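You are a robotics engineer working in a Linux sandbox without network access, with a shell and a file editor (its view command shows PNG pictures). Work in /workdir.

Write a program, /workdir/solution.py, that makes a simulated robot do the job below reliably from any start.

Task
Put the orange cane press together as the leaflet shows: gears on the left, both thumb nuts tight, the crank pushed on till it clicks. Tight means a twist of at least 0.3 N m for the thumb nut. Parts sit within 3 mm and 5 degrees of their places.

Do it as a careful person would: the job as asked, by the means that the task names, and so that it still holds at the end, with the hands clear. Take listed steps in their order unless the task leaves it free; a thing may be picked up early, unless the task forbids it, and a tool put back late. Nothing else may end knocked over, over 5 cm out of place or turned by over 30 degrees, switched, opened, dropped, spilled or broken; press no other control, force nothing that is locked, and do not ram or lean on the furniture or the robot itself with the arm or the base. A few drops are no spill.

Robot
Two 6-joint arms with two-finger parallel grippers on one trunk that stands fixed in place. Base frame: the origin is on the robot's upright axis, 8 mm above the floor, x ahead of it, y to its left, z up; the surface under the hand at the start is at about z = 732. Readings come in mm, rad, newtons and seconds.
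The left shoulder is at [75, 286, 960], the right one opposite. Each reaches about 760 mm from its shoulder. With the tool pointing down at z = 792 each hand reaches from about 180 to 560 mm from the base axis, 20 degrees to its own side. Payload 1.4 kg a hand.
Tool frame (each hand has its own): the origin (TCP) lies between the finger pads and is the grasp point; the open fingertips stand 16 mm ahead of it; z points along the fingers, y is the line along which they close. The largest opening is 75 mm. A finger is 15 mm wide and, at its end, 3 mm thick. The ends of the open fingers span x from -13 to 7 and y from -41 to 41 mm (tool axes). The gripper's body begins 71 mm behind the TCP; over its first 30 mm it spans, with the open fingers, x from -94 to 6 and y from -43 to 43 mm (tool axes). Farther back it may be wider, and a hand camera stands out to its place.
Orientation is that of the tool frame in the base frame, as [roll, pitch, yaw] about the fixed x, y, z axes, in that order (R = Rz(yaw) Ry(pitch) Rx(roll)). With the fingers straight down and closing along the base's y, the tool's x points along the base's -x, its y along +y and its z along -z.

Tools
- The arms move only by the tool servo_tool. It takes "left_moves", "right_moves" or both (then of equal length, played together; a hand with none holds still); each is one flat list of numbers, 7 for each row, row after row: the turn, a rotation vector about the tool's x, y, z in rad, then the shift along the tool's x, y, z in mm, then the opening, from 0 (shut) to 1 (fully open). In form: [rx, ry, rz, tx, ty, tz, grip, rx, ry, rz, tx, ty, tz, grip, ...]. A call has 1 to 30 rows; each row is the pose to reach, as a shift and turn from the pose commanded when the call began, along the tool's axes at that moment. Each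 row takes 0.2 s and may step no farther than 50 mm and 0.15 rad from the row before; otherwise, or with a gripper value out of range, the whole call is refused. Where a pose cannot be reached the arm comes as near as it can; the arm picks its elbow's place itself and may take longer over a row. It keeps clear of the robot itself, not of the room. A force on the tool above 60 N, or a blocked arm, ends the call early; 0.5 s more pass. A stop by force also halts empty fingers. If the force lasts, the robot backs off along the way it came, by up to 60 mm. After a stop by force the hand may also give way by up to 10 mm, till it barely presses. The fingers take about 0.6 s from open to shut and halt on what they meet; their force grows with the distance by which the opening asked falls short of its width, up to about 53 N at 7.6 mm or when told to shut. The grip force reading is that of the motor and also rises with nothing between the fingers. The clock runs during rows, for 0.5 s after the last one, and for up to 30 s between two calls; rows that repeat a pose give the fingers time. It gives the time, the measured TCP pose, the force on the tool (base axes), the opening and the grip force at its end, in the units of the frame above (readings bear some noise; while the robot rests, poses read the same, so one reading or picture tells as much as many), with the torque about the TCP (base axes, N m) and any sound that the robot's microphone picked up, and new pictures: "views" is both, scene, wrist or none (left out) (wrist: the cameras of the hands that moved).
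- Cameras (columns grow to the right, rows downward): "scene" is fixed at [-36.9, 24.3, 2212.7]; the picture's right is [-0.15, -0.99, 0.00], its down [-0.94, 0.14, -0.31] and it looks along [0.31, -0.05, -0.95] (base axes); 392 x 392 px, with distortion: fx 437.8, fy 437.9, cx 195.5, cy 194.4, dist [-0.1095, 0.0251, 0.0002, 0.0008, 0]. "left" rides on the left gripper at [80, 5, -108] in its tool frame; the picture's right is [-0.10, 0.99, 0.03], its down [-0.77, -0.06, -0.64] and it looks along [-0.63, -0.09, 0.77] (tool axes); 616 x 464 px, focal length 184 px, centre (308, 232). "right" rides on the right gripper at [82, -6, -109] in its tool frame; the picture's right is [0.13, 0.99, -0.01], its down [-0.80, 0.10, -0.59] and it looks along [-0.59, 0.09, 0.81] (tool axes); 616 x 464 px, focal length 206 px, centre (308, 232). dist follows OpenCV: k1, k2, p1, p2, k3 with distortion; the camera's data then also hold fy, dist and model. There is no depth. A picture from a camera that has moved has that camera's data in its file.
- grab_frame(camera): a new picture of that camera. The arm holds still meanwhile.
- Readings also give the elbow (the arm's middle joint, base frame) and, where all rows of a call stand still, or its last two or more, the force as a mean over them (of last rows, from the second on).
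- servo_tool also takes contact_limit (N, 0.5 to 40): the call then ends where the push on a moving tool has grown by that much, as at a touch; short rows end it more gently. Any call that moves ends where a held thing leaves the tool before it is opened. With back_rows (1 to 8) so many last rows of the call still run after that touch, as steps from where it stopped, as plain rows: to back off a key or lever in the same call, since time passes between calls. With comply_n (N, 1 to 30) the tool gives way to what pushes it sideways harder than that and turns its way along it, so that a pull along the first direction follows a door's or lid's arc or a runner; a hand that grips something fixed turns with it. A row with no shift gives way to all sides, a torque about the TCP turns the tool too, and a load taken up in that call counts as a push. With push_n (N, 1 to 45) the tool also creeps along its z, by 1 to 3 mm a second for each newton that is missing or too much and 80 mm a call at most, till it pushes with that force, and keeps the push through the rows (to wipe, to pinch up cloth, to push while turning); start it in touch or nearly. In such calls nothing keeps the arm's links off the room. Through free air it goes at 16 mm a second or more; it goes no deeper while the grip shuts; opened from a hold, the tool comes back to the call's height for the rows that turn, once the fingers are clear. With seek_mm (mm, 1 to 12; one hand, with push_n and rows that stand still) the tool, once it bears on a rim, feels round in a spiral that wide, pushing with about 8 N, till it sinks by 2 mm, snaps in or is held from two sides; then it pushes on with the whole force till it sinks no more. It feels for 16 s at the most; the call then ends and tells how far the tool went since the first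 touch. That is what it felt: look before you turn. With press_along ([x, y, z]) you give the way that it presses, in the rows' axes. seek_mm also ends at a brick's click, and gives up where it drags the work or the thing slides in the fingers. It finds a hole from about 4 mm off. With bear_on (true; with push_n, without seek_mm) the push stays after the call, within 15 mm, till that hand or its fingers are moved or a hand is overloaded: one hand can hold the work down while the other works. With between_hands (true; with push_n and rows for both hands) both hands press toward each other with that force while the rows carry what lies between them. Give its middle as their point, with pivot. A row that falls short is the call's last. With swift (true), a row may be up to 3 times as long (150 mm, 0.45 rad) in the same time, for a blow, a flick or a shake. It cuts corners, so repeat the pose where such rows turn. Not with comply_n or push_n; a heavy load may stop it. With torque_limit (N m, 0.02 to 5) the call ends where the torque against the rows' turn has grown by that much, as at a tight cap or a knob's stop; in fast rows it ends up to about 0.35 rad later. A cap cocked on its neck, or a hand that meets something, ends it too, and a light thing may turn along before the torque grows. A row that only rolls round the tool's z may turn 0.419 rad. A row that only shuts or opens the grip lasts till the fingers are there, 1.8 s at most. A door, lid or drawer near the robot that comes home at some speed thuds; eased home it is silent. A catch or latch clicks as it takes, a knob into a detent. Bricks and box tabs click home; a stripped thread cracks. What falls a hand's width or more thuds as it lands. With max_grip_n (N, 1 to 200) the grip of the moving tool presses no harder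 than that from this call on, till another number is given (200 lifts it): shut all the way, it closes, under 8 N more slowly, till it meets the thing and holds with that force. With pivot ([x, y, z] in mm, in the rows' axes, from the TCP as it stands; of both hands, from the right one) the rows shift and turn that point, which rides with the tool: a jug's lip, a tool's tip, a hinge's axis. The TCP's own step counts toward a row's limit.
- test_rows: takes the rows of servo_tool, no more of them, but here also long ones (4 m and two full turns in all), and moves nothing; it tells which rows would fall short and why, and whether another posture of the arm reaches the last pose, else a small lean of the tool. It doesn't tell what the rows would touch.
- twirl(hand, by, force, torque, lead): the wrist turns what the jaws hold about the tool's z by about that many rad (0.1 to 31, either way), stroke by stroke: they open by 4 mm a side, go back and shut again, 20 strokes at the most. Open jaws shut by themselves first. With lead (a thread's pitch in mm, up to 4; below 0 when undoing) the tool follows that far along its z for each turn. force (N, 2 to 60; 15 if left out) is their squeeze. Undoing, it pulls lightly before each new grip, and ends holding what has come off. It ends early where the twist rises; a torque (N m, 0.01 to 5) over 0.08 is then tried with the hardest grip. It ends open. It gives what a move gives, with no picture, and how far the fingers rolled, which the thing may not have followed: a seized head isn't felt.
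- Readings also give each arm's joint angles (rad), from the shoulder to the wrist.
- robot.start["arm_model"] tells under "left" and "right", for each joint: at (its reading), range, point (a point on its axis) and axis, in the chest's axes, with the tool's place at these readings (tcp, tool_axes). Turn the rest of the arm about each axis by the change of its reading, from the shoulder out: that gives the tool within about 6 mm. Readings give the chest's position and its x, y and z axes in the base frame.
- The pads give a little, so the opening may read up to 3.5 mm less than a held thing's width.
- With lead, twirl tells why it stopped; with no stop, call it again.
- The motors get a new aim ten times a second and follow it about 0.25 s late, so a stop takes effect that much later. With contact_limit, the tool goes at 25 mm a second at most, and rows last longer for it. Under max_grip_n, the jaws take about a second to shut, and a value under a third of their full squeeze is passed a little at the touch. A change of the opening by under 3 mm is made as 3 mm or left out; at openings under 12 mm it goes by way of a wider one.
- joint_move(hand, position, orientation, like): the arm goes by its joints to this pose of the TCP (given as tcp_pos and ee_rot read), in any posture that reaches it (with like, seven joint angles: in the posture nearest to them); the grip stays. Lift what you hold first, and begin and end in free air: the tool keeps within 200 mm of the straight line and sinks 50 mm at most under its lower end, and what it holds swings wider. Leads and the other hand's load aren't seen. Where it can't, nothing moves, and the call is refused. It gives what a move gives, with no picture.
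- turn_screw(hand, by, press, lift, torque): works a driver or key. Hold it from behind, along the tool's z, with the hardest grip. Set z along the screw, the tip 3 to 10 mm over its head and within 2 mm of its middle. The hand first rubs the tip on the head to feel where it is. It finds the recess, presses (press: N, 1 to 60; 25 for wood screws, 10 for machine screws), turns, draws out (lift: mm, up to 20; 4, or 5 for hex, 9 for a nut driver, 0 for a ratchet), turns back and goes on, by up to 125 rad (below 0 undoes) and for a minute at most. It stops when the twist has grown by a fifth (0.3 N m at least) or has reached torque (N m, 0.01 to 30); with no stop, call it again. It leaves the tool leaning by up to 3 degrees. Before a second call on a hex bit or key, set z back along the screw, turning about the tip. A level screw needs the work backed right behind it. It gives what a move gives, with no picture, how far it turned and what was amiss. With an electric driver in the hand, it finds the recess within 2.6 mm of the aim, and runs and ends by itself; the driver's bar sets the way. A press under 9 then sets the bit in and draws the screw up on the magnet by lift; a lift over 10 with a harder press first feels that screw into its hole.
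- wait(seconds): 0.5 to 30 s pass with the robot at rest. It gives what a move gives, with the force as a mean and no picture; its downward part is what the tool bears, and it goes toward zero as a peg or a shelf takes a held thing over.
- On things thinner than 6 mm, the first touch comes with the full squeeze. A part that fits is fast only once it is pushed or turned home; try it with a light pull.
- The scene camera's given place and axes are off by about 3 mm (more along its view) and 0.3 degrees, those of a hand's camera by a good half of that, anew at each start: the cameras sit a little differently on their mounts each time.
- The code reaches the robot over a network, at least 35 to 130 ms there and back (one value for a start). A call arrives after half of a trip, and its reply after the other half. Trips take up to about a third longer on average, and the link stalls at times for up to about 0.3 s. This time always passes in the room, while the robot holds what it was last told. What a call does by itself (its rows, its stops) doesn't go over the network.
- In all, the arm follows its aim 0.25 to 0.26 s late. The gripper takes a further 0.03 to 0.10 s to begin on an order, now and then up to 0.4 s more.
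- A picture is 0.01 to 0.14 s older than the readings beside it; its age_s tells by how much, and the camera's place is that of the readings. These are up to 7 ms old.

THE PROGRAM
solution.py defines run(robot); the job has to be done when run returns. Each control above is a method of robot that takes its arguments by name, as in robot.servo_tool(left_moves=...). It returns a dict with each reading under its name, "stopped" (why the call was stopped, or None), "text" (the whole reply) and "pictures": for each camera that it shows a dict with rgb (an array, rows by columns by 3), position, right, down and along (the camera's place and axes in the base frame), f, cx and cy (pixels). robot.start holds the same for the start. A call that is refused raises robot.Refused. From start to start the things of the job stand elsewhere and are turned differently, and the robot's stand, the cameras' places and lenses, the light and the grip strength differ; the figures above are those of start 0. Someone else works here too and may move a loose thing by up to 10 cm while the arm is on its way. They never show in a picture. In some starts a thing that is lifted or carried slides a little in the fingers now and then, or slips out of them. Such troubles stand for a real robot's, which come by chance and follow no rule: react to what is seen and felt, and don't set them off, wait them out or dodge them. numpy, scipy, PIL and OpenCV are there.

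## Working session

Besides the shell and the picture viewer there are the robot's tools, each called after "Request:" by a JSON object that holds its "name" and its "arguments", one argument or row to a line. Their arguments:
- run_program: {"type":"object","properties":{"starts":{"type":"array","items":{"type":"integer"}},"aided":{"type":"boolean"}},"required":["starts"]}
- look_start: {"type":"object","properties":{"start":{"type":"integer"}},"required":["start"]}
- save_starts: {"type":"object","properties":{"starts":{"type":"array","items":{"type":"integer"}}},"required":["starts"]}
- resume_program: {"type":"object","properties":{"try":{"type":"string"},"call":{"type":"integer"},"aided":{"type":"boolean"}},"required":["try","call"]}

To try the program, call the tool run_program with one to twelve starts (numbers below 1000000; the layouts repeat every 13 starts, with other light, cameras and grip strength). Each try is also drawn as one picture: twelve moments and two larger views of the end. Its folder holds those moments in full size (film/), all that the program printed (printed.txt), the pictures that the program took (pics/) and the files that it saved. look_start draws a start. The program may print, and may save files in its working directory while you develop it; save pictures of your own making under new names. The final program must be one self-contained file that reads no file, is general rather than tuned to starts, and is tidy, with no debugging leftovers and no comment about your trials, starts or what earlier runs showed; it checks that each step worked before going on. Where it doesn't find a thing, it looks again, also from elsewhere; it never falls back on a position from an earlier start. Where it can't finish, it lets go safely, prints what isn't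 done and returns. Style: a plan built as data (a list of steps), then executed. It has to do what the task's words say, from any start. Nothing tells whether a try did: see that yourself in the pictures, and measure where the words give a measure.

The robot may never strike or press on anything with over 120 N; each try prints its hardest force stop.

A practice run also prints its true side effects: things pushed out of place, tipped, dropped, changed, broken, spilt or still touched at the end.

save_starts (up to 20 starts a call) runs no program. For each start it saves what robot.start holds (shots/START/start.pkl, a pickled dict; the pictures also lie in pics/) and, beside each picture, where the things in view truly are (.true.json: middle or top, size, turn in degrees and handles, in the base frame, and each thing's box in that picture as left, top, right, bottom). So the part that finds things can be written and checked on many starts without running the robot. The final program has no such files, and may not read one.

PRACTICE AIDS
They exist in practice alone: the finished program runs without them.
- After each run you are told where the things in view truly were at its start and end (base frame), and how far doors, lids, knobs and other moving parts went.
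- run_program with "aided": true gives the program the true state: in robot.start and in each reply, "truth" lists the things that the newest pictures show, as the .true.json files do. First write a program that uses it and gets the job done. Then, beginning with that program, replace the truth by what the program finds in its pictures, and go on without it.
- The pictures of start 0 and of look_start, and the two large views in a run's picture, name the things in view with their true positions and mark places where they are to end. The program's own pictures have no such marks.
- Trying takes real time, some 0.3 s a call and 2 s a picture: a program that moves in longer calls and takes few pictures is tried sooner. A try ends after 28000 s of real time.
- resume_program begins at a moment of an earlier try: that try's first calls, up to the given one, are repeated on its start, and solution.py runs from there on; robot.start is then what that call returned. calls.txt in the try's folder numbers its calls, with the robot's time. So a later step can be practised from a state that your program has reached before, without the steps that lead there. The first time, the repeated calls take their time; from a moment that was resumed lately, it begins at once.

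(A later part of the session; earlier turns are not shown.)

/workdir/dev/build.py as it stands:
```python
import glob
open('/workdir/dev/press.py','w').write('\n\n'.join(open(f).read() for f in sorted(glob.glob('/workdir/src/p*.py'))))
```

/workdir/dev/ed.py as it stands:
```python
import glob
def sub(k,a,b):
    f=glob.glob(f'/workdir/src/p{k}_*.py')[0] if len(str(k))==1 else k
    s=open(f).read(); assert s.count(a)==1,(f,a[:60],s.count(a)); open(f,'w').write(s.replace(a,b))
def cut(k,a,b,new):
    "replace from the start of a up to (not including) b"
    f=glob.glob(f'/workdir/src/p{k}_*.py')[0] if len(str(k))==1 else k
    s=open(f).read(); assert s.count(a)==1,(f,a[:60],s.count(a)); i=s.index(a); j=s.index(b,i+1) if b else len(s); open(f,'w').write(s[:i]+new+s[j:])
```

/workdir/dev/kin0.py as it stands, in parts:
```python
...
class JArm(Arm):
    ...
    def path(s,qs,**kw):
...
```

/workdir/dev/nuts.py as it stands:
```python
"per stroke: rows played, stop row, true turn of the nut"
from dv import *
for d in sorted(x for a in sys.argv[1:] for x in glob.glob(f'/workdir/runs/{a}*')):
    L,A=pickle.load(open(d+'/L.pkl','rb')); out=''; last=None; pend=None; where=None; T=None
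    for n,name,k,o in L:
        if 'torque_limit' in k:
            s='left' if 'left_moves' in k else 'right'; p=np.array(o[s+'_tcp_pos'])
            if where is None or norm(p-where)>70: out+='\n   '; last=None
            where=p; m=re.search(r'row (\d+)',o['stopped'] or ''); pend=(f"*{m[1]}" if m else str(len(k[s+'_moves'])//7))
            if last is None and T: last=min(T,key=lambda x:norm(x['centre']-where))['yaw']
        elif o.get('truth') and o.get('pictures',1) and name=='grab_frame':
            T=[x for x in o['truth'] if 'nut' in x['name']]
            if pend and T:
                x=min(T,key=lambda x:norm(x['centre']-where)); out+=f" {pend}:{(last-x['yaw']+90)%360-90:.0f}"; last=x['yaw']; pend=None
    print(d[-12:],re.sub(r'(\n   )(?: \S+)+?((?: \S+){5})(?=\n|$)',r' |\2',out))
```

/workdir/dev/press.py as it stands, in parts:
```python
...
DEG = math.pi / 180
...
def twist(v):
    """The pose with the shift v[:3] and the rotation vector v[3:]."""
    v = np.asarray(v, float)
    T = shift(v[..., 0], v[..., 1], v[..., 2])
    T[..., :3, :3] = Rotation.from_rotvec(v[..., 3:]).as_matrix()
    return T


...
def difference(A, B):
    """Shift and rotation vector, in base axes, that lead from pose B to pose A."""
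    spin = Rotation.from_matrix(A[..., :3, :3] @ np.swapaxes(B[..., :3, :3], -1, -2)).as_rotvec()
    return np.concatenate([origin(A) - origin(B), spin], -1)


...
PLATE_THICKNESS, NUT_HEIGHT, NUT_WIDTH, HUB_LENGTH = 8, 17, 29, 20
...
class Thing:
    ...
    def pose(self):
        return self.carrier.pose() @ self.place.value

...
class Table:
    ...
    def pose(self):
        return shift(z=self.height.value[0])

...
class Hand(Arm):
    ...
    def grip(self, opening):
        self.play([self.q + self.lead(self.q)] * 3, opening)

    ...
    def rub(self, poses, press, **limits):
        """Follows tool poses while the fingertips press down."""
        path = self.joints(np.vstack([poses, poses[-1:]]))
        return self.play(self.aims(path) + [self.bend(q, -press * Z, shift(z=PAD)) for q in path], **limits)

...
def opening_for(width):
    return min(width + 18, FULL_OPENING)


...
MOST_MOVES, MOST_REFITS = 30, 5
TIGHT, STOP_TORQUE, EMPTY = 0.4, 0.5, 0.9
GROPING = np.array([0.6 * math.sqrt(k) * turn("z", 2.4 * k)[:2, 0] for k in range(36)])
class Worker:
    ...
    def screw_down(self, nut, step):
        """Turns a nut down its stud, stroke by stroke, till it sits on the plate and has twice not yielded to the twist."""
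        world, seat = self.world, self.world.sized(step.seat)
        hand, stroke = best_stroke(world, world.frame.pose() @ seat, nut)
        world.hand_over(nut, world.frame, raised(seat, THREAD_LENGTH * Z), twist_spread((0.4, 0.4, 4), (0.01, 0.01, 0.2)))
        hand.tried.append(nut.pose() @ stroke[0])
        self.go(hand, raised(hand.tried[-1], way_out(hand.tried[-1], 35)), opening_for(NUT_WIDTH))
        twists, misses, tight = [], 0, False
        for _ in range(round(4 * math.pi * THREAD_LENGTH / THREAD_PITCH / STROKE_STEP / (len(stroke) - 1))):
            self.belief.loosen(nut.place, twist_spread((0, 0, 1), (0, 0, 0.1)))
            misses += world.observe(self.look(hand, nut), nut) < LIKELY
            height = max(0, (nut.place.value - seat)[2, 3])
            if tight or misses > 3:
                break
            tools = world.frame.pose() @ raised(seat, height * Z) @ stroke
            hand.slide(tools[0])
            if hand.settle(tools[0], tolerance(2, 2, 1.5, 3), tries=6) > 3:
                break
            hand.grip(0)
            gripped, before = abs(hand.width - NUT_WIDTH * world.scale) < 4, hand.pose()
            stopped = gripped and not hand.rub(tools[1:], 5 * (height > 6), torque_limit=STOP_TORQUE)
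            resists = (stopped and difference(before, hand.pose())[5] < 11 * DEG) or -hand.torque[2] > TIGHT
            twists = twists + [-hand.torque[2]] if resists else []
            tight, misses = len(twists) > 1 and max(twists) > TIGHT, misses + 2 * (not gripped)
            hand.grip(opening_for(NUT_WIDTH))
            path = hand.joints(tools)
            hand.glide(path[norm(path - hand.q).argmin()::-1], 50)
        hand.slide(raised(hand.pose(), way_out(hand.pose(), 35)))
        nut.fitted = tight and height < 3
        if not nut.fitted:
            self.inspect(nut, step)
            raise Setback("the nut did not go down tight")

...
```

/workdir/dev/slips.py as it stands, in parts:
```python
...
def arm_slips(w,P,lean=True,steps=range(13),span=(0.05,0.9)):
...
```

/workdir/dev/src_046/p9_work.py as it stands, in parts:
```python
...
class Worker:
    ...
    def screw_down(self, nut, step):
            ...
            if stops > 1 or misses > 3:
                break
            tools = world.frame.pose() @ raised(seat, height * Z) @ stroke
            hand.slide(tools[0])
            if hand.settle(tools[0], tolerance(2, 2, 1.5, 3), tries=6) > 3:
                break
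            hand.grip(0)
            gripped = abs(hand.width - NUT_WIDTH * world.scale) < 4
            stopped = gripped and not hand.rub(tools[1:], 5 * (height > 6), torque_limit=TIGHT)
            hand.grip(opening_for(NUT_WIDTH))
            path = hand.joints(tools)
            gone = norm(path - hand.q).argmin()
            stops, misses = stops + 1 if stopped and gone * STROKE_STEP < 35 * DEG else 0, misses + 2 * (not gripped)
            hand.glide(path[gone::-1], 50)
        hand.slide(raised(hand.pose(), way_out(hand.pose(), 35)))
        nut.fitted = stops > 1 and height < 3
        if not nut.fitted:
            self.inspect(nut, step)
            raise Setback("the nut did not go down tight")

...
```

Request:
{"name": "resume_program", "arguments": {
  "try": "045_start217",
  "call": 503,
  "aided": true
}}

```text
start 217: the program ran to its end; ended at 2036 s after 568 calls; force stops 0; side effects: none; picture: runs/047_start217/film.png
truly, at the start (base frame, mm): juice pan middle [426.0, 135.0, 742.0], turned -93.0 degrees; brass bearing middle [416.0, -86.0, 741.0], turned 40.0 degrees; brass bearing middle [420.0, -186.0, 741.0], turned 77.0 degrees; white bearing middle [347.0, 337.0, 753.0], turned -119.0 degrees; white bearing middle [565.0, 142.0, 753.0], turned -179.0 degrees; black bearing middle [405.0, 265.0, 747.0], turned -167.0 degrees; black bearing middle [346.0, 240.0, 747.0], turned 87.0 degrees; green gear roller middle [524.0, -278.0, 763.0], turned -87.0 degrees; blue gear roller middle [599.0, -283.0, 763.0], turned -84.0 degrees; top plate middle [676.0, 46.0, 745.0], turned 104.0 degrees; thumb nut middle [385.0, -12.0, 739.0], turned 175.0 degrees; thumb nut middle [437.0, 410.0, 739.0], turned -91.0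 degrees; press crank middle [392.0, -310.0, 742.0], turned 172.0 degrees; roller rest middle [562.0, -280.0, 739.0], turned -84.0 degrees; press leaflet middle [779.0, -452.0, 863.0], turned -90.0 degrees
truly, at the end (base frame, mm): juice pan middle [517.0, -73.0, 754.0], turned -87.0 degrees; brass bearing middle [520.0, -131.0, 786.0], turned 94.0 degrees; white bearing middle [520.0, -130.0, 820.0], turned 94.0 degrees; black bearing middle [520.0, -130.0, 859.0], turned 94.0 degrees; green gear roller middle [516.0, -68.0, 797.0], turned -176.0 degrees; blue gear roller middle [517.0, -77.0, 842.0], turned 4.0 degrees; top plate middle [516.0, -74.0, 891.0], turned 94.0 degrees; thumb nut middle [483.0, -18.0, 893.0], turned -69.0 degrees; thumb nut middle [548.0, -128.0, 893.0], turned -51.0 degrees; press crank middle [392.0, -310.0, 742.0], turned 172.0 degrees; roller rest middle [550.0, -282.0, 739.0], turned -84.0 degrees; press leaflet middle [779.0, -452.0, 863.0], turned -90.0 degrees
```

Request:
{"name": "resume_program", "arguments": {
  "try": "045_start218",
  "call": 579,
  "aided": true
}}

```text
start 218: the program ran to its end; ended at 1914 s after 358 calls; force stops 0; side effects: none; picture: runs/048_start218/film.png
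truly, at the start (base frame, mm): juice pan middle [362.0, 50.0, 760.0], turned -130.0 degrees; brass bearing middle [346.0, -97.0, 759.0], turned -71.0 degrees; brass bearing middle [450.0, -324.0, 759.0], turned -16.0 degrees; white bearing middle [479.0, 38.0, 771.0], turned -81.0 degrees; white bearing middle [529.0, 335.0, 771.0], turned 131.0 degrees; black bearing middle [331.0, 247.0, 765.0], turned 82.0 degrees; black bearing middle [428.0, 323.0, 765.0], turned 17.0 degrees; green gear roller middle [561.0, -361.0, 783.0], turned -111.0 degrees; blue gear roller middle [627.0, -389.0, 783.0], turned -102.0 degrees; top plate middle [421.0, -423.0, 763.0], turned 15.0 degrees; thumb nut middle [571.0, 39.0, 757.0], turned -25.0 degrees; thumb nut middle [381.0, 170.0, 757.0], turned -74.0 degrees; press crank middle [651.0, 202.0, 760.0], turned 1.0 degrees; roller rest middle [594.0, -375.0, 759.0], turned -101.0 degrees; press leaflet middle [789.0, -262.0, 882.0], turned -85.0 degrees
truly, at the end (base frame, mm): juice pan middle [501.0, -139.0, 772.0], turned -81.0 degrees; brass bearing middle [507.0, -195.0, 803.0], turned -83.0 degrees; white bearing middle [507.0, -195.0, 835.0], turned -83.0 degrees; black bearing middle [494.0, -85.0, 874.0], turned 96.0 degrees; black bearing middle [507.0, -194.0, 874.0], turned -83.0 degrees; green gear roller middle [500.0, -134.0, 813.0], turned 6.0 degrees; blue gear roller middle [502.0, -144.0, 857.0], turned -173.0 degrees; top plate middle [502.0, -141.0, 905.0], turned 96.0 degrees; thumb nut middle [467.0, -89.0, 906.0], turned 44.0 degrees; thumb nut middle [534.0, -192.0, 906.0], turned -66.0 degrees; press crank middle [651.0, 202.0, 760.0], turned 1.0 degrees; roller rest middle [592.0, -375.0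, 759.0], turned -101.0 degrees; press leaflet middle [789.0, -262.0, 882.0], turned -85.0 degrees
```

```bash
cd /workdir/dev; W=18 python3 nuts2.py 047 048 | sed 's/F0.*M0/M0/; s/rows//; s/stopped in //' | grep "row\|workdir" | cut -c1-200; grep -v "^  " ../runs/047_start217/log.txt ../runs/048_start218/log.txt | cut -d: -f2-
```

```text
/workdir/runs/047_start217
675 r  18 tilt 28 w 28.6 M0 [ 0.04 -0.05 -0.01] F [ 0. -0. -0.] M [-0.06  0.48 -0.19] dq [  2.  -8.  15. -17.  11.  35.] row 6 ( | yaw 11.0 z 893.0 891.0
685 r  18 tilt 29 w 28.4 M0 [-0.07  0.14 -0.01] F [ 1.  1. -1.] M [ 0.1   0.01 -0.46] dq [  5.  -9.  16. -19.  30.  79.] row 12  | yaw -67.0 z 893.0 891.0
693 r  19 tilt 26 w 26.7 M0 [ 0.34 -0.4  -0.06] F [-6. -2.  1.] M [ 0.34 -0.5  -0.42] dq [ 0. -2.  3. -4.  1.  6.] row 4 ( | yaw -69.0 z 893.0 891.0
1057 r  18 tilt 31 w 26.7 M0 [0.08 0.09 0.02] F [-5. -1. -1.] M [ 0.13 -0.41 -0.54] dq [  1.  -5.  10. -12.   6.  19.] row 4 ( | yaw -49.0 z 893.0 891.0
1065 r  19 tilt 31 w 28.4 M0 [-0.01 -0.29  0.01] F [-6.  0. -2.] M [ 0.15 -0.87 -0.66] dq [ 0. -2.  3. -3.  1.  3.] row 3 ( | yaw -51.0 z 893.0 891.0
/workdir/runs/048_start218
683 r  22 tilt 20 w 27.0 M0 [-0.1   0.07  0.02] F [ 1. -0.  1.] M [-0.02  0.54 -0.15] dq [  1.  -5.   8. -11.   5.  26.] row 5 ( | yaw 152.0 z 908.0 905.0
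713 r  22 tilt 20 w 27.2 M0 [-0.04  0.15 -0.02] F [-2.  0. -0.] M [-0.08  0.4  -0.54] dq [ 0. -2.  4. -6.  2. 12.] row 3 ( | yaw 49.0 z 906.0 905.0
721 r  23 tilt 20 w 27.5 M0 [-0.02  0.14  0.01] F [-4. -1.  1.] M [ 0.1  -0.1  -0.64] dq [ 0. -1.  2. -3.  1.  6.] row 3 ( | yaw 44.0 z 906.0 905.0
895 r  18 tilt 19 w 26.5 M0 [ 0.08  0.11 -0.03] F [0. 0. 3.] M [ 0.06  0.53 -0.26] dq [  1.  -5.   9. -11.  10.  34.] row 7 ( | yaw -42.0 z 907.0 905.0
923 r  18 tilt 20 w 26.3 M0 [0.15 0.45 0.06] F [-1. -1. -0.] M [ 0.04  0.5  -0.43] dq [ 1. -3.  5. -6.  3. 12.] row 4 ( | yaw -52.0 z 906.0 905.0
931 r  18 tilt 20 w 25.7 M0 [-0.04  0.43  0.01] F [-2.  0. -0.] M [ 0.08  0.13 -0.52] dq [ 1. -3.  6. -7.  4. 18.] row 4 ( | yaw -66.0 z 906.0 905.0
[503] left thumb nut t=0 cpu=0
[699] right thumb nut t=1449 cpu=9
[708] right thumb nut t=1475 cpu=10
right thumb nut: the thumb nut did not find its way in
[836] right thumb nut t=1654 cpu=26
[883] right thumb nut t=1716 cpu=33
END 1071 2036.2 43 MB 234
[579] left thumb nut t=0 cpu=0
[727] right thumb nut t=1564 cpu=8
[738] right thumb nut t=1582 cpu=9
[752] right thumb nut t=1610 cpu=12
END 937 1913.9 23 MB 230
```

```bash
cd /workdir/dev; cat > /tmp/e.py <<'E'
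import sys; sys.path.insert(0,'/workdir/dev')
from ed import *
sub(9,'TIGHT, STOP_TORQUE, EMPTY = 0.4, 0.5, 0.9','TIGHT, FIRM, EMPTY = 0.5, 4, 0.9')
sub(9,'''        """Turns a nut down its stud, stroke by stroke, till it sits on the plate and has twice not yielded to the twist."""
''','''        """Turns a nut down its stud, stroke by stroke, till it sits on the plate and is firm.

        Of the strokes in a row that meet a twist, those that stall at once count double towards its firmness.
        """
''')
sub(9,"twists, misses, tight = [], 0, False","firmness = misses = 0")
sub(9,"if tight or misses > 3:","if firmness >= FIRM or misses > 3:")
cut(9,"            stopped = gripped and not hand.rub(","            hand.grip(opening_for(NUT_WIDTH))",'''            stopped = gripped and not hand.rub(tools[1:], 5 * (height > 6), torque_limit=TIGHT)
            stalled = stopped and difference(before, hand.pose())[5] < 11 * DEG
            firmness = firmness + 1 + stalled if stalled or -hand.torque[2] > 0.8 * TIGHT else 0
            misses += 2 * (not gripped)
''')
sub(9,"nut.fitted = tight and height < 3","nut.fitted = firmness >= FIRM and height < 3")
E
python3 /tmp/e.py; python3 build.py; cat > cfg.py <<'E'
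def pre(w,P):
    if int(os.getcwd().split('start')[-1])>=900:
        import slips; slips.arm_slips(w,P)
E
grep -n "def screw_down" -A36 press.py; cat fin.py
```

```text
2114:    def screw_down(self, nut, step):
2115-        """Turns a nut down its stud, stroke by stroke, till it sits on the plate and is firm.
2116-
2117-        Of the strokes in a row that meet a twist, those that stall at once count double towards its firmness.
2118-        """
2119-        world, seat = self.world, self.world.sized(step.seat)
2120-        hand, stroke = best_stroke(world, world.frame.pose() @ seat, nut)
2121-        world.hand_over(nut, world.frame, raised(seat, THREAD_LENGTH * Z), twist_spread((0.4, 0.4, 4), (0.01, 0.01, 0.2)))
2122-        hand.tried.append(nut.pose() @ stroke[0])
2123-        self.go(hand, raised(hand.tried[-1], way_out(hand.tried[-1], 35)), opening_for(NUT_WIDTH))
2124-        firmness = misses = 0
2125-        for _ in range(round(4 * math.pi * THREAD_LENGTH / THREAD_PITCH / STROKE_STEP / (len(stroke) - 1))):
2126-            self.belief.loosen(nut.place, twist_spread((0, 0, 1), (0, 0, 0.1)))
2127-            misses += world.observe(self.look(hand, nut), nut) < LIKELY
2128-            height = max(0, (nut.place.value - seat)[2, 3])
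2129-            if firmness >= FIRM or misses > 3:
2130-                break
2131-            tools = world.frame.pose() @ raised(seat, height * Z) @ stroke
2132-            hand.slide(tools[0])
2133-            if hand.settle(tools[0], tolerance(2, 2, 1.5, 3), tries=6) > 3:
2134-                break
2135-            hand.grip(0)
2136-            gripped, before = abs(hand.width - NUT_WIDTH * world.scale) < 4, hand.pose()
2137-            stopped = gripped and not hand.rub(tools[1:], 5 * (height > 6), torque_limit=TIGHT)
2138-            stalled = stopped and difference(before, hand.pose())[5] < 11 * DEG
2139-            firmness = firmness + 1 + stalled if stalled or -hand.torque[2] > 0.8 * TIGHT else 0
2140-            misses += 2 * (not gripped)
2141-            hand.grip(opening_for(NUT_WIDTH))
2142-            path = hand.joints(tools)
2143-            hand.glide(path[norm(path - hand.q).argmin()::-1], 50)
2144-        hand.slide(raised(hand.pose(), way_out(hand.pose(), 35)))
2145-        nut.fitted = firmness >= FIRM and height < 3
2146-        if not nut.fitted:
2147-            self.inspect(nut, step)
2148-            raise Setback("the nut did not go down tight")
2149-
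2150-    def advance(self, step, planner):
"final offsets of the parts by truth, in the frame's axes, against the mean of the bearings"
from dv import *
for d in sorted(x for a in sys.argv[1:] for x in glob.glob(f'/workdir/runs/{a}*')):
    try: L,A=pickle.load(open(d+'/L.pkl','rb'))
    except: continue
    last={}
    for l in L:
        g={}
        for x in l[3].get('truth') or (): g.setdefault(x['name'],[]).append(x)
        for k,v in g.items():
            if len(v)>=len(last.get(k,())): last[k]=v
    if 'top plate' not in last or last['top plate'][0]['centre'][2]<850: continue
    B=np.array([x['centre'] for k in last if 'bearing' in k for x in last[k]]); c=B.mean(0); u=np.linalg.svd((B-c)[:,:2])[2][0]; u*=np.sign(u[1]); R=np.array([[u[1],-u[0]],u]); yaw=math.atan2(-u[0],u[1])/DEG
    s=last['blue gear roller'][0]['size'][2]/187.5
    f=lambda k,o=0:' '.join(str((R@(x['centre']-c)[:2]-(0,o*s)).round(1)) for x in last[k])
    p=last['juice pan'][0]
    print(d[-12:],'pan',f('juice pan'),round((p['yaw']-yaw+45)%90-45),p['tilt'],'green',f('green gear roller',7.75),'blue',f('blue gear roller',-6),'plate',f('top plate'),'nuts',(R@(np.mean([x['centre'] for x in last['thumb nut']],0)-c)[:2]).round(1))
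```

Request:
{"name": "run_program", "arguments": {
  "starts": [222,223,230,232,233,234,240,244],
  "aided": true
}}

```text
start 222: the program ran to its end; ended at 1711 s after 852 calls; force stops 0; side effects: none; picture: runs/049_start222/film.png
truly, at the start (base frame, mm): juice pan middle [687.0, -39.0, 761.0], turned 59.0 degrees; brass bearing middle [438.0, -263.0, 760.0], turned 131.0 degrees; brass bearing middle [354.0, -107.0, 760.0], turned 117.0 degrees; white bearing middle [315.0, -192.0, 772.0], turned -103.0 degrees; white bearing middle [444.0, 3.0, 772.0], turned 156.0 degrees; black bearing middle [418.0, 110.0, 766.0], turned 58.0 degrees; black bearing middle [520.0, 134.0, 766.0], turned 23.0 degrees; green gear roller middle [510.0, -335.0, 783.0], turned -98.0 degrees; blue gear roller middle [585.0, -341.0, 783.0], turned -116.0 degrees; top plate middle [377.0, -363.0, 764.0], turned -143.0 degrees; thumb nut middle [426.0, 183.0, 758.0], turned 3.0 degrees; thumb nut middle [585.0, 121.0, 758.0], turned 59.0 degrees; press crank middle [326.0, 65.0, 761.0], turned 160.0 degrees; roller rest middle [547.0, -338.0, 759.0], turned -84.0 degrees; press leaflet middle [838.0, -381.0, 882.0], turned -70.0 degrees
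truly, at the end (base frame, mm): juice pan middle [477.0, -137.0, 775.0], turned 93.0 degrees; brass bearing middle [478.0, -191.0, 804.0], turned 94.0 degrees; brass bearing middle [471.0, -80.0, 804.0], turned 94.0 degrees; white bearing middle [478.0, -192.0, 837.0], turned -86.0 degrees; white bearing middle [471.0, -81.0, 837.0], turned 94.0 degrees; black bearing middle [471.0, -81.0, 875.0], turned 94.0 degrees; black bearing middle [478.0, -192.0, 875.0], turned -86.0 degrees; green gear roller middle [474.0, -130.0, 814.0], turned -176.0 degrees; blue gear roller middle [475.0, -141.0, 859.0], turned 4.0 degrees; top plate middle [474.0, -135.0, 907.0], turned 93.0 degrees; thumb nut middle [506.0, -190.0, 908.0], turned 123.0 degrees; thumb nut middle [443.0, -83.0, 908.0], turned -166.0 degrees; press crank middle [482.0, -255.0, 822.0], turned -177.0 degrees

start 223: the program ran to its end; ended at 1843 s after 841 calls; force stops 0; side effects: none; picture: runs/049_start223/film.png
truly, at the start (base frame, mm): juice pan middle [382.0, -407.0, 744.0], turned -108.0 degrees; brass bearing middle [415.0, -296.0, 743.0], turned 163.0 degrees; brass bearing middle [495.0, 137.0, 743.0], turned 4.0 degrees; white bearing middle [374.0, 272.0, 756.0], turned -101.0 degrees; white bearing middle [528.0, 73.0, 756.0], turned -174.0 degrees; black bearing middle [348.0, -71.0, 749.0], turned -141.0 degrees; black bearing middle [564.0, 244.0, 749.0], turned 117.0 degrees; green gear roller middle [534.0, -355.0, 765.0], turned -161.0 degrees; blue gear roller middle [605.0, -374.0, 765.0], turned -160.0 degrees; top plate middle [672.0, -69.0, 747.0], turned 17.0 degrees; thumb nut middle [403.0, -140.0, 741.0], turned 49.0 degrees; thumb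 nut middle [392.0, 197.0, 741.0], turned -55.0 degrees; press crank middle [383.0, 66.0, 744.0], turned 33.0 degrees; roller rest middle [569.0, -364.0, 740.0], turned -95.0 degrees
truly, at the end (base frame, mm): juice pan middle [497.0, -152.0, 757.0], turned -98.0 degrees; brass bearing middle [490.0, -210.0, 791.0], turned -96.0 degrees; white bearing middle [490.0, -210.0, 826.0], turned -96.0 degrees; black bearing middle [490.0, -210.0, 867.0], turned 84.0 degrees; green gear roller middle [498.0, -143.0, 802.0], turned 174.0 degrees; blue gear roller middle [495.0, -156.0, 850.0], turned -6.0 degrees; top plate middle [497.0, -150.0, 901.0], turned 84.0 degrees; thumb nut middle [472.0, -88.0, 903.0], turned -9.0 degrees; thumb nut middle [519.0, -214.0, 903.0], turned 160.0 degrees; press crank middle [483.0, -279.0, 810.0], turned -5.0 degrees

start 230: the program ran to its end; ended at 1783 s after 893 calls; force stops 0; side effects: none; picture: runs/049_start230/film.png
truly, at the start (base frame, mm): juice pan middle [426.0, 135.0, 742.0], turned -93.0 degrees; brass bearing middle [416.0, -86.0, 741.0], turned 40.0 degrees; brass bearing middle [420.0, -186.0, 741.0], turned 77.0 degrees; white bearing middle [347.0, 337.0, 753.0], turned -119.0 degrees; white bearing middle [565.0, 142.0, 753.0], turned -179.0 degrees; black bearing middle [405.0, 265.0, 747.0], turned -167.0 degrees; black bearing middle [346.0, 240.0, 747.0], turned 87.0 degrees; green gear roller middle [524.0, -278.0, 763.0], turned -87.0 degrees; blue gear roller middle [599.0, -283.0, 763.0], turned -84.0 degrees; top plate middle [676.0, 46.0, 745.0], turned 104.0 degrees; thumb nut middle [385.0, -12.0, 739.0], turned 175.0 degrees; thumb nut middle [437.0,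 410.0, 739.0], turned -91.0 degrees; press crank middle [392.0, -310.0, 742.0], turned 172.0 degrees; roller rest middle [562.0, -280.0, 739.0], turned -84.0 degrees; press leaflet middle [779.0, -452.0, 863.0], turned -90.0 degrees
truly, at the end (base frame, mm): juice pan middle [517.0, -74.0, 754.0], turned -87.0 degrees; brass bearing middle [511.0, -16.0, 786.0], turned 94.0 degrees; brass bearing middle [520.0, -130.0, 786.0], turned 94.0 degrees; white bearing middle [519.0, -130.0, 820.0], turned -86.0 degrees; white bearing middle [512.0, -16.0, 820.0], turned -86.0 degrees; black bearing middle [512.0, -16.0, 859.0], turned -86.0 degrees; black bearing middle [519.0, -130.0, 859.0], turned 94.0 degrees; green gear roller middle [515.0, -68.0, 797.0], turned -176.0 degrees; blue gear roller middle [516.0, -79.0, 842.0], turned 4.0 degrees; top plate middle [517.0, -74.0, 891.0], turned 94.0 degrees; thumb nut middle [483.0, -18.0, 893.0], turned -73.0 degrees; thumb nut middle [548.0, -128.0, 893.0], turned -57.0 degrees; press crank middle [524.0, -196.0, 805.0], turned 4.0 degrees

start 232: the program ran to its end; ended at 4380 s after 2209 calls; force stops 0; side effects: none; picture: runs/049_start232/film.png
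truly, at the start (base frame, mm): juice pan middle [393.0, 209.0, 756.0], turned 131.0 degrees; brass bearing middle [387.0, -149.0, 755.0], turned 133.0 degrees; brass bearing middle [341.0, -75.0, 755.0], turned -46.0 degrees; white bearing middle [311.0, 384.0, 768.0], turned -151.0 degrees; white bearing middle [496.0, 243.0, 768.0], turned -91.0 degrees; black bearing middle [324.0, 108.0, 761.0], turned 124.0 degrees; black bearing middle [327.0, 320.0, 761.0], turned -104.0 degrees; green gear roller middle [525.0, -228.0, 777.0], turned -89.0 degrees; blue gear roller middle [601.0, -201.0, 777.0], turned -142.0 degrees; top plate middle [648.0, 114.0, 759.0], turned -113.0 degrees; thumb nut middle [605.0, 341.0, 753.0], turned 28.0 degrees; thumb nut middle [316.0, -24.0, 753.0], turned -99.0 degrees; press crank middle [376.0, -234.0, 756.0], turned 173.0 degrees; roller rest middle [561.0, -211.0, 753.0], turned -55.0 degrees; press leaflet middle [843.0, -285.0, 877.0], turned -81.0 degrees
truly, at the end (base frame, mm): juice pan middle [474.0, -20.0, 769.0], turned 97.0 degrees; brass bearing middle [466.0, 38.0, 802.0], turned 97.0 degrees; white bearing middle [465.0, 38.0, 838.0], turned -83.0 degrees; black bearing middle [466.0, 38.0, 879.0], turned -83.0 degrees; green gear roller middle [471.0, -13.0, 817.0], turned 3.0 degrees; blue gear roller middle [474.0, -26.0, 865.0], turned -158.0 degrees; top plate middle [472.0, -21.0, 915.0], turned -84.0 degrees; thumb nut middle [509.0, -76.0, 919.0], turned -99.0 degrees; thumb nut middle [436.0, 35.0, 914.0], turned -75.0 degrees; press crank middle [376.0, -234.0, 756.0], turned 173.0 degrees

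start 233: the program ran to its end; ended at 1849 s after 923 calls; force stops 0; side effects: none; picture: runs/049_start233/film.png
truly, at the start (base frame, mm): juice pan middle [290.0, -345.0, 743.0], turned 78.0 degrees; brass bearing middle [306.0, -183.0, 742.0], turned 15.0 degrees; brass bearing middle [491.0, 55.0, 742.0], turned 94.0 degrees; white bearing middle [313.0, 219.0, 754.0], turned -26.0 degrees; white bearing middle [540.0, -80.0, 754.0], turned 25.0 degrees; black bearing middle [448.0, 204.0, 748.0], turned 130.0 degrees; black bearing middle [392.0, 249.0, 748.0], turned 15.0 degrees; green gear roller middle [530.0, -293.0, 764.0], turned -93.0 degrees; blue gear roller middle [600.0, -310.0, 764.0], turned -97.0 degrees; top plate middle [709.0, -6.0, 746.0], turned 166.0 degrees; thumb nut middle [320.0, -47.0, 739.0], turned -32.0 degrees; thumb nut middle [534.0, 302.0, 739.0], turned 135.0 degrees; press crank middle [351.0, 99.0, 743.0], turned -165.0 degrees; roller rest middle [565.0, -301.0, 739.0], turned -93.0 degrees; press leaflet middle [769.0, -388.0, 863.0], turned -100.0 degrees
truly, at the end (base frame, mm): juice pan middle [436.0, -99.0, 755.0], turned -93.0 degrees; brass bearing middle [441.0, -41.0, 789.0], turned -93.0 degrees; brass bearing middle [435.0, -160.0, 789.0], turned 88.0 degrees; white bearing middle [435.0, -160.0, 824.0], turned -93.0 degrees; white bearing middle [441.0, -40.0, 824.0], turned 87.0 degrees; black bearing middle [441.0, -40.0, 865.0], turned 87.0 degrees; green gear roller middle [439.0, -92.0, 800.0], turned 177.0 degrees; blue gear roller middle [437.0, -107.0, 847.0], turned -3.0 degrees; top plate middle [438.0, -100.0, 899.0], turned 87.0 degrees; thumb nut middle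 [411.0, -39.0, 900.0], turned 34.0 degrees; thumb nut middle [464.0, -161.0, 900.0], turned -74.0 degrees; press crank middle [431.0, -229.0, 808.0], turned -2.0 degrees

start 234: the program ran to its end; ended at 2610 s after 1190 calls; force stops 0; side effects: none; picture: runs/049_start234/film.png
truly, at the start (base frame, mm): juice pan middle [320.0, -429.0, 743.0], turned 139.0 degrees; brass bearing middle [380.0, 180.0, 742.0], turned 132.0 degrees; brass bearing middle [427.0, 296.0, 742.0], turned -20.0 degrees; white bearing middle [366.0, 323.0, 754.0], turned -145.0 degrees; white bearing middle [362.0, -39.0, 754.0], turned 85.0 degrees; black bearing middle [561.0, 227.0, 748.0], turned 171.0 degrees; black bearing middle [480.0, -15.0, 748.0], turned 160.0 degrees; green gear roller middle [488.0, -415.0, 764.0], turned -178.0 degrees; blue gear roller middle [561.0, -435.0, 764.0], turned 180.0 degrees; top plate middle [637.0, -24.0, 746.0], turned 148.0 degrees; thumb nut middle [347.0, -132.0, 740.0], turned -89.0 degrees; thumb nut middle [291.0, -102.0, 740.0], turned 36.0 degrees; press crank middle [333.0, 48.0, 743.0], turned 126.0 degrees; roller rest middle [525.0, -425.0, 741.0], turned -95.0 degrees
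truly, at the end (base frame, mm): juice pan middle [480.0, -154.0, 759.0], turned -92.0 degrees; brass bearing middle [454.0, -210.0, 787.0], turned -92.0 degrees; brass bearing middle [458.0, -98.0, 787.0], turned -92.0 degrees; white bearing middle [454.0, -210.0, 819.0], turned 88.0 degrees; white bearing middle [458.0, -98.0, 819.0], turned 88.0 degrees; black bearing middle [458.0, -98.0, 858.0], turned 88.0 degrees; green gear roller middle [455.0, -146.0, 797.0], turned 178.0 degrees; blue gear roller middle [457.0, -160.0, 841.0], turned -2.0 degrees; top plate middle [455.0, -153.0, 890.0], turned 88.0 degrees; thumb nut middle [430.0, -98.0, 891.0], turned 160.0 degrees; thumb nut middle [482.0, -211.0, 891.0], turned 63.0 degrees; press crank middle [453.0, -274.0, 805.0], turned 178.0 degrees

start 240: the program ran to its end; ended at 1941 s after 984 calls; force stops 0; side effects: none; picture: runs/049_start240/film.png
truly, at the start (base frame, mm): juice pan middle [328.0, -7.0, 761.0], turned 1.0 degrees; brass bearing middle [438.0, -123.0, 760.0], turned 162.0 degrees; brass bearing middle [215.0, 49.0, 760.0], turned 63.0 degrees; white bearing middle [459.0, 190.0, 773.0], turned -150.0 degrees; white bearing middle [535.0, 99.0, 773.0], turned -27.0 degrees; black bearing middle [483.0, -219.0, 766.0], turned 139.0 degrees; black bearing middle [386.0, 227.0, 766.0], turned -26.0 degrees; green gear roller middle [672.0, -203.0, 784.0], turned -48.0 degrees; blue gear roller middle [733.0, -167.0, 784.0], turned -50.0 degrees; top plate middle [607.0, 241.0, 764.0], turned 101.0 degrees; thumb nut middle [237.0, 156.0, 758.0], turned -132.0 degrees; thumb nut middle [345.0, 326.0, 758.0], turned 88.0 degrees; press crank middle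 [579.0, -331.0, 761.0], turned -119.0 degrees; roller rest middle [702.0, -185.0, 758.0], turned -49.0 degrees
truly, at the end (base frame, mm): juice pan middle [514.0, -37.0, 774.0], turned -48.0 degrees; brass bearing middle [472.0, 8.0, 807.0], turned 132.0 degrees; brass bearing middle [552.0, -81.0, 807.0], turned -48.0 degrees; white bearing middle [552.0, -81.0, 843.0], turned 132.0 degrees; white bearing middle [472.0, 7.0, 843.0], turned -48.0 degrees; black bearing middle [472.0, 7.0, 884.0], turned 132.0 degrees; green gear roller middle [506.0, -31.0, 818.0], turned -138.0 degrees; blue gear roller middle [517.0, -41.0, 866.0], turned 42.0 degrees; top plate middle [512.0, -36.0, 918.0], turned -47.0 degrees; thumb nut middle [450.0, -13.0, 919.0], turned 12.0 degrees; thumb nut middle [574.0, -61.0, 919.0], turned 110.0 degrees; press crank middle [598.0, -133.0, 827.0], turned -138.0 degrees

start 244: the program ran to its end; ended at 4389 s after 2593 calls; force stops 0; side effects: cp crank on the floor; picture: runs/049_start244/film.png
truly, at the start (base frame, mm): juice pan middle [362.0, 50.0, 760.0], turned -130.0 degrees; brass bearing middle [346.0, -97.0, 759.0], turned -71.0 degrees; brass bearing middle [450.0, -324.0, 759.0], turned -16.0 degrees; white bearing middle [479.0, 38.0, 771.0], turned -81.0 degrees; white bearing middle [529.0, 335.0, 771.0], turned 131.0 degrees; black bearing middle [331.0, 247.0, 765.0], turned 82.0 degrees; black bearing middle [428.0, 323.0, 765.0], turned 17.0 degrees; green gear roller middle [561.0, -361.0, 783.0], turned -111.0 degrees; blue gear roller middle [627.0, -389.0, 783.0], turned -102.0 degrees; top plate middle [421.0, -423.0, 763.0], turned 15.0 degrees; thumb nut middle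 [571.0, 39.0, 757.0], turned -25.0 degrees; thumb nut middle [381.0, 170.0, 757.0], turned -74.0 degrees; press crank middle [651.0, 202.0, 760.0], turned 1.0 degrees; roller rest middle [594.0, -375.0, 759.0], turned -101.0 degrees; press leaflet middle [789.0, -262.0, 882.0], turned -85.0 degrees
truly, at the end (base frame, mm): juice pan middle [502.0, -139.0, 772.0], turned -82.0 degrees; brass bearing middle [494.0, -85.0, 803.0], turned -84.0 degrees; brass bearing middle [507.0, -195.0, 803.0], turned -83.0 degrees; white bearing middle [494.0, -85.0, 835.0], turned -83.0 degrees; white bearing middle [507.0, -195.0, 835.0], turned 96.0 degrees; black bearing middle [494.0, -85.0, 874.0], turned 97.0 degrees; green gear roller middle [501.0, -134.0, 813.0], turned -173.0 degrees; blue gear roller middle [502.0, -145.0, 857.0], turned -173.0 degrees; top plate middle [502.0, -140.0, 905.0], turned 96.0 degrees; thumb nut middle [467.0, -89.0, 906.0], turned 39.0 degrees; thumb nut middle [534.0, -192.0, 906.0], turned -81.0 degrees; press crank middle [342.0, 138.0, 20.0], turned -156.0 degrees
```

```bash
cd /workdir/dev; python3 nuts.py 049; for s in 232; do grep -v "^  " ../runs/049_start$s/log.txt | sed 's/ t=.*//' | tr '\n' ';' | cut -c1-5000; done
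```

```text
049_start222  | 27:180 27:180 *4:16 *3:5 *3:4 | 27:180 27:179 *3:15 *3:5 *3:5
049_start223  | 22:148 23:151 *14:89 *3:3 *3:3 | 22:151 23:151 *15:99 *3:2 *3:3
049_start230  | 20:120 18:121 19:112 *3:12 *4:3 | 18:120 18:119 *6:6 *5:3 *3:0
049_start232  | 22:150 *20:135 *4:15 *3:4 *3:6 | *4:4 *3:3 *3:2 *3:2 *3:2
049_start233  | 27:180 26:180 *20:137 *3:3 *4:2 | *5:1 *5:0 *5:0 *3:5 *3:3
049_start234  | 27:179 27:179 *18:108 *3:4 *4:4 | 27:182 *14:93 *7:34 *3:0 *3:0
049_start240  | 22:150 22:147 *11:68 *3:3 *2:3 | 14:87 15:90 *5:28 *3:2 *3:2
049_start244  | *7:0 *3:0 *7:0 *3:0 *3:-1 | *8:1 *3:0 *8:0 *3:0 *3:-1
[27] juice pan;[38] juice pan;[77] juice pan;[85] left brass bearing;left brass bearing: the brass bearing is not where it was;[87] left brass bearing;[99] left brass bearing;[107] left brass bearing;[117] left brass bearing;[149] left brass bearing;[152] right brass bearing;[162] right brass bearing;[178] right brass bearing;[181] green gear roller;[190] green gear roller;[209] green gear roller;[216] left white bearing;[225] left white bearing;[242] left white bearing;[245] right white bearing;[254] right white bearing;[263] right white bearing;[273] right white bearing;[288] right white bearing;right white bearing: the white bearing did not sit right;[318] right white bearing;[346] right white bearing;right white bearing: the white bearing did not sit right;[373] right white bearing;[389] right white bearing;right white bearing: the white bearing did not sit right;[414] right white bearing;[433] right white bearing;right white bearing: the white bearing did not sit right;[458] right white bearing;[471] right white bearing;right white bearing: the white bearing did not sit right;[493] right white bearing;right white bearing: the white bearing did not find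 its way in;[597] right white bearing;[608] right white bearing;[618] right white bearing;[642] right white bearing;[654] blue gear roller;[663] blue gear roller;[687] blue gear roller;blue gear roller: the blue gear roller did not sit right;[714] blue gear roller;[731] blue gear roller;blue gear roller: the blue gear roller did not sit right;[755] blue gear roller;[784] blue gear roller;[793] left black bearing;[803] left black bearing;[822] left black bearing;left black bearing: the black bearing did not sit right;[845] left black bearing;[865] left black bearing;left black bearing: the black bearing did not sit right;[887] left black bearing;[900] left black bearing;left black bearing: the black bearing did not sit right;[924] left black bearing;[932] left black bearing;[943] left black bearing;[976] left black bearing;[979] right black bearing;[988] right black bearing;[996] right black bearing;[1006] right black bearing;[1020] right black bearing;[1035] top plate;[1045] top plate;[1063] top plate;[1066] left thumb nut;[1075] left thumb nut;[1140] left thumb nut;[1256] right thumb nut;[1265] right thumb nut;[1299] right thumb nut;right thumb nut: the nut did not go down tight;[1351] right thumb nut;right thumb nut: the nut did not go down tight;[1406] right thumb nut;right thumb nut: the nut did not go down tight;[1433] right thumb nut;right thumb nut: the nut did not go down tight;[1455] right thumb nut;right thumb nut: the nut did not go down tight;[1497] right thumb nut;right thumb nut: the nut did not go down tight;[1522] right thumb nut;right thumb nut: the nut did not go down tight;[1545] right thumb nut;right thumb nut: the nut did not go down tight;[1592] right thumb nut;right thumb nut: the nut did not go down tight;[1618] right thumb nut;right thumb nut: the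 nut did not go down tight;[1645] right thumb nut;right thumb nut: the nut did not go down tight;[1692] right thumb nut;right thumb nut: the nut did not go down tight;[1717] right thumb nut;right thumb nut: the nut did not go down tight;[1740] right thumb nut;right thumb nut: the nut did not go down tight;[1784] right thumb nut;right thumb nut: the nut did not go down tight;[1809] right thumb nut;right thumb nut: the nut did not go down tight;[1833] right thumb nut;right thumb nut: the nut did not go down tight;[1878] right thumb nut;right thumb nut: the nut did not go down tight;[1903] right thumb nut;right thumb nut: the nut did not go down tight;[1928] right thumb nut;right thumb nut: the nut did not go down tight;[1974] right thumb nut;right thumb nut: the nut did not go down tight;[2002] right thumb nut;right thumb nut: the nut did not go down tight;[2026] right thumb nut;right thumb nut: the nut did not go down tight;[2069] right thumb nut;right thumb nut: the nut did not go down tight;[2094] right thumb nut;right thumb nut: the nut did not go down tight;[2116] right thumb nut;right thumb nut: the nut did not go down tight;[2163] right thumb nut;right thumb nut: the nut did not go down tight;[2185] right thumb nut;right thumb nut: the nut did not go down tight;GAVE UP;END 2209 4379.7 398 MB 500;
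```

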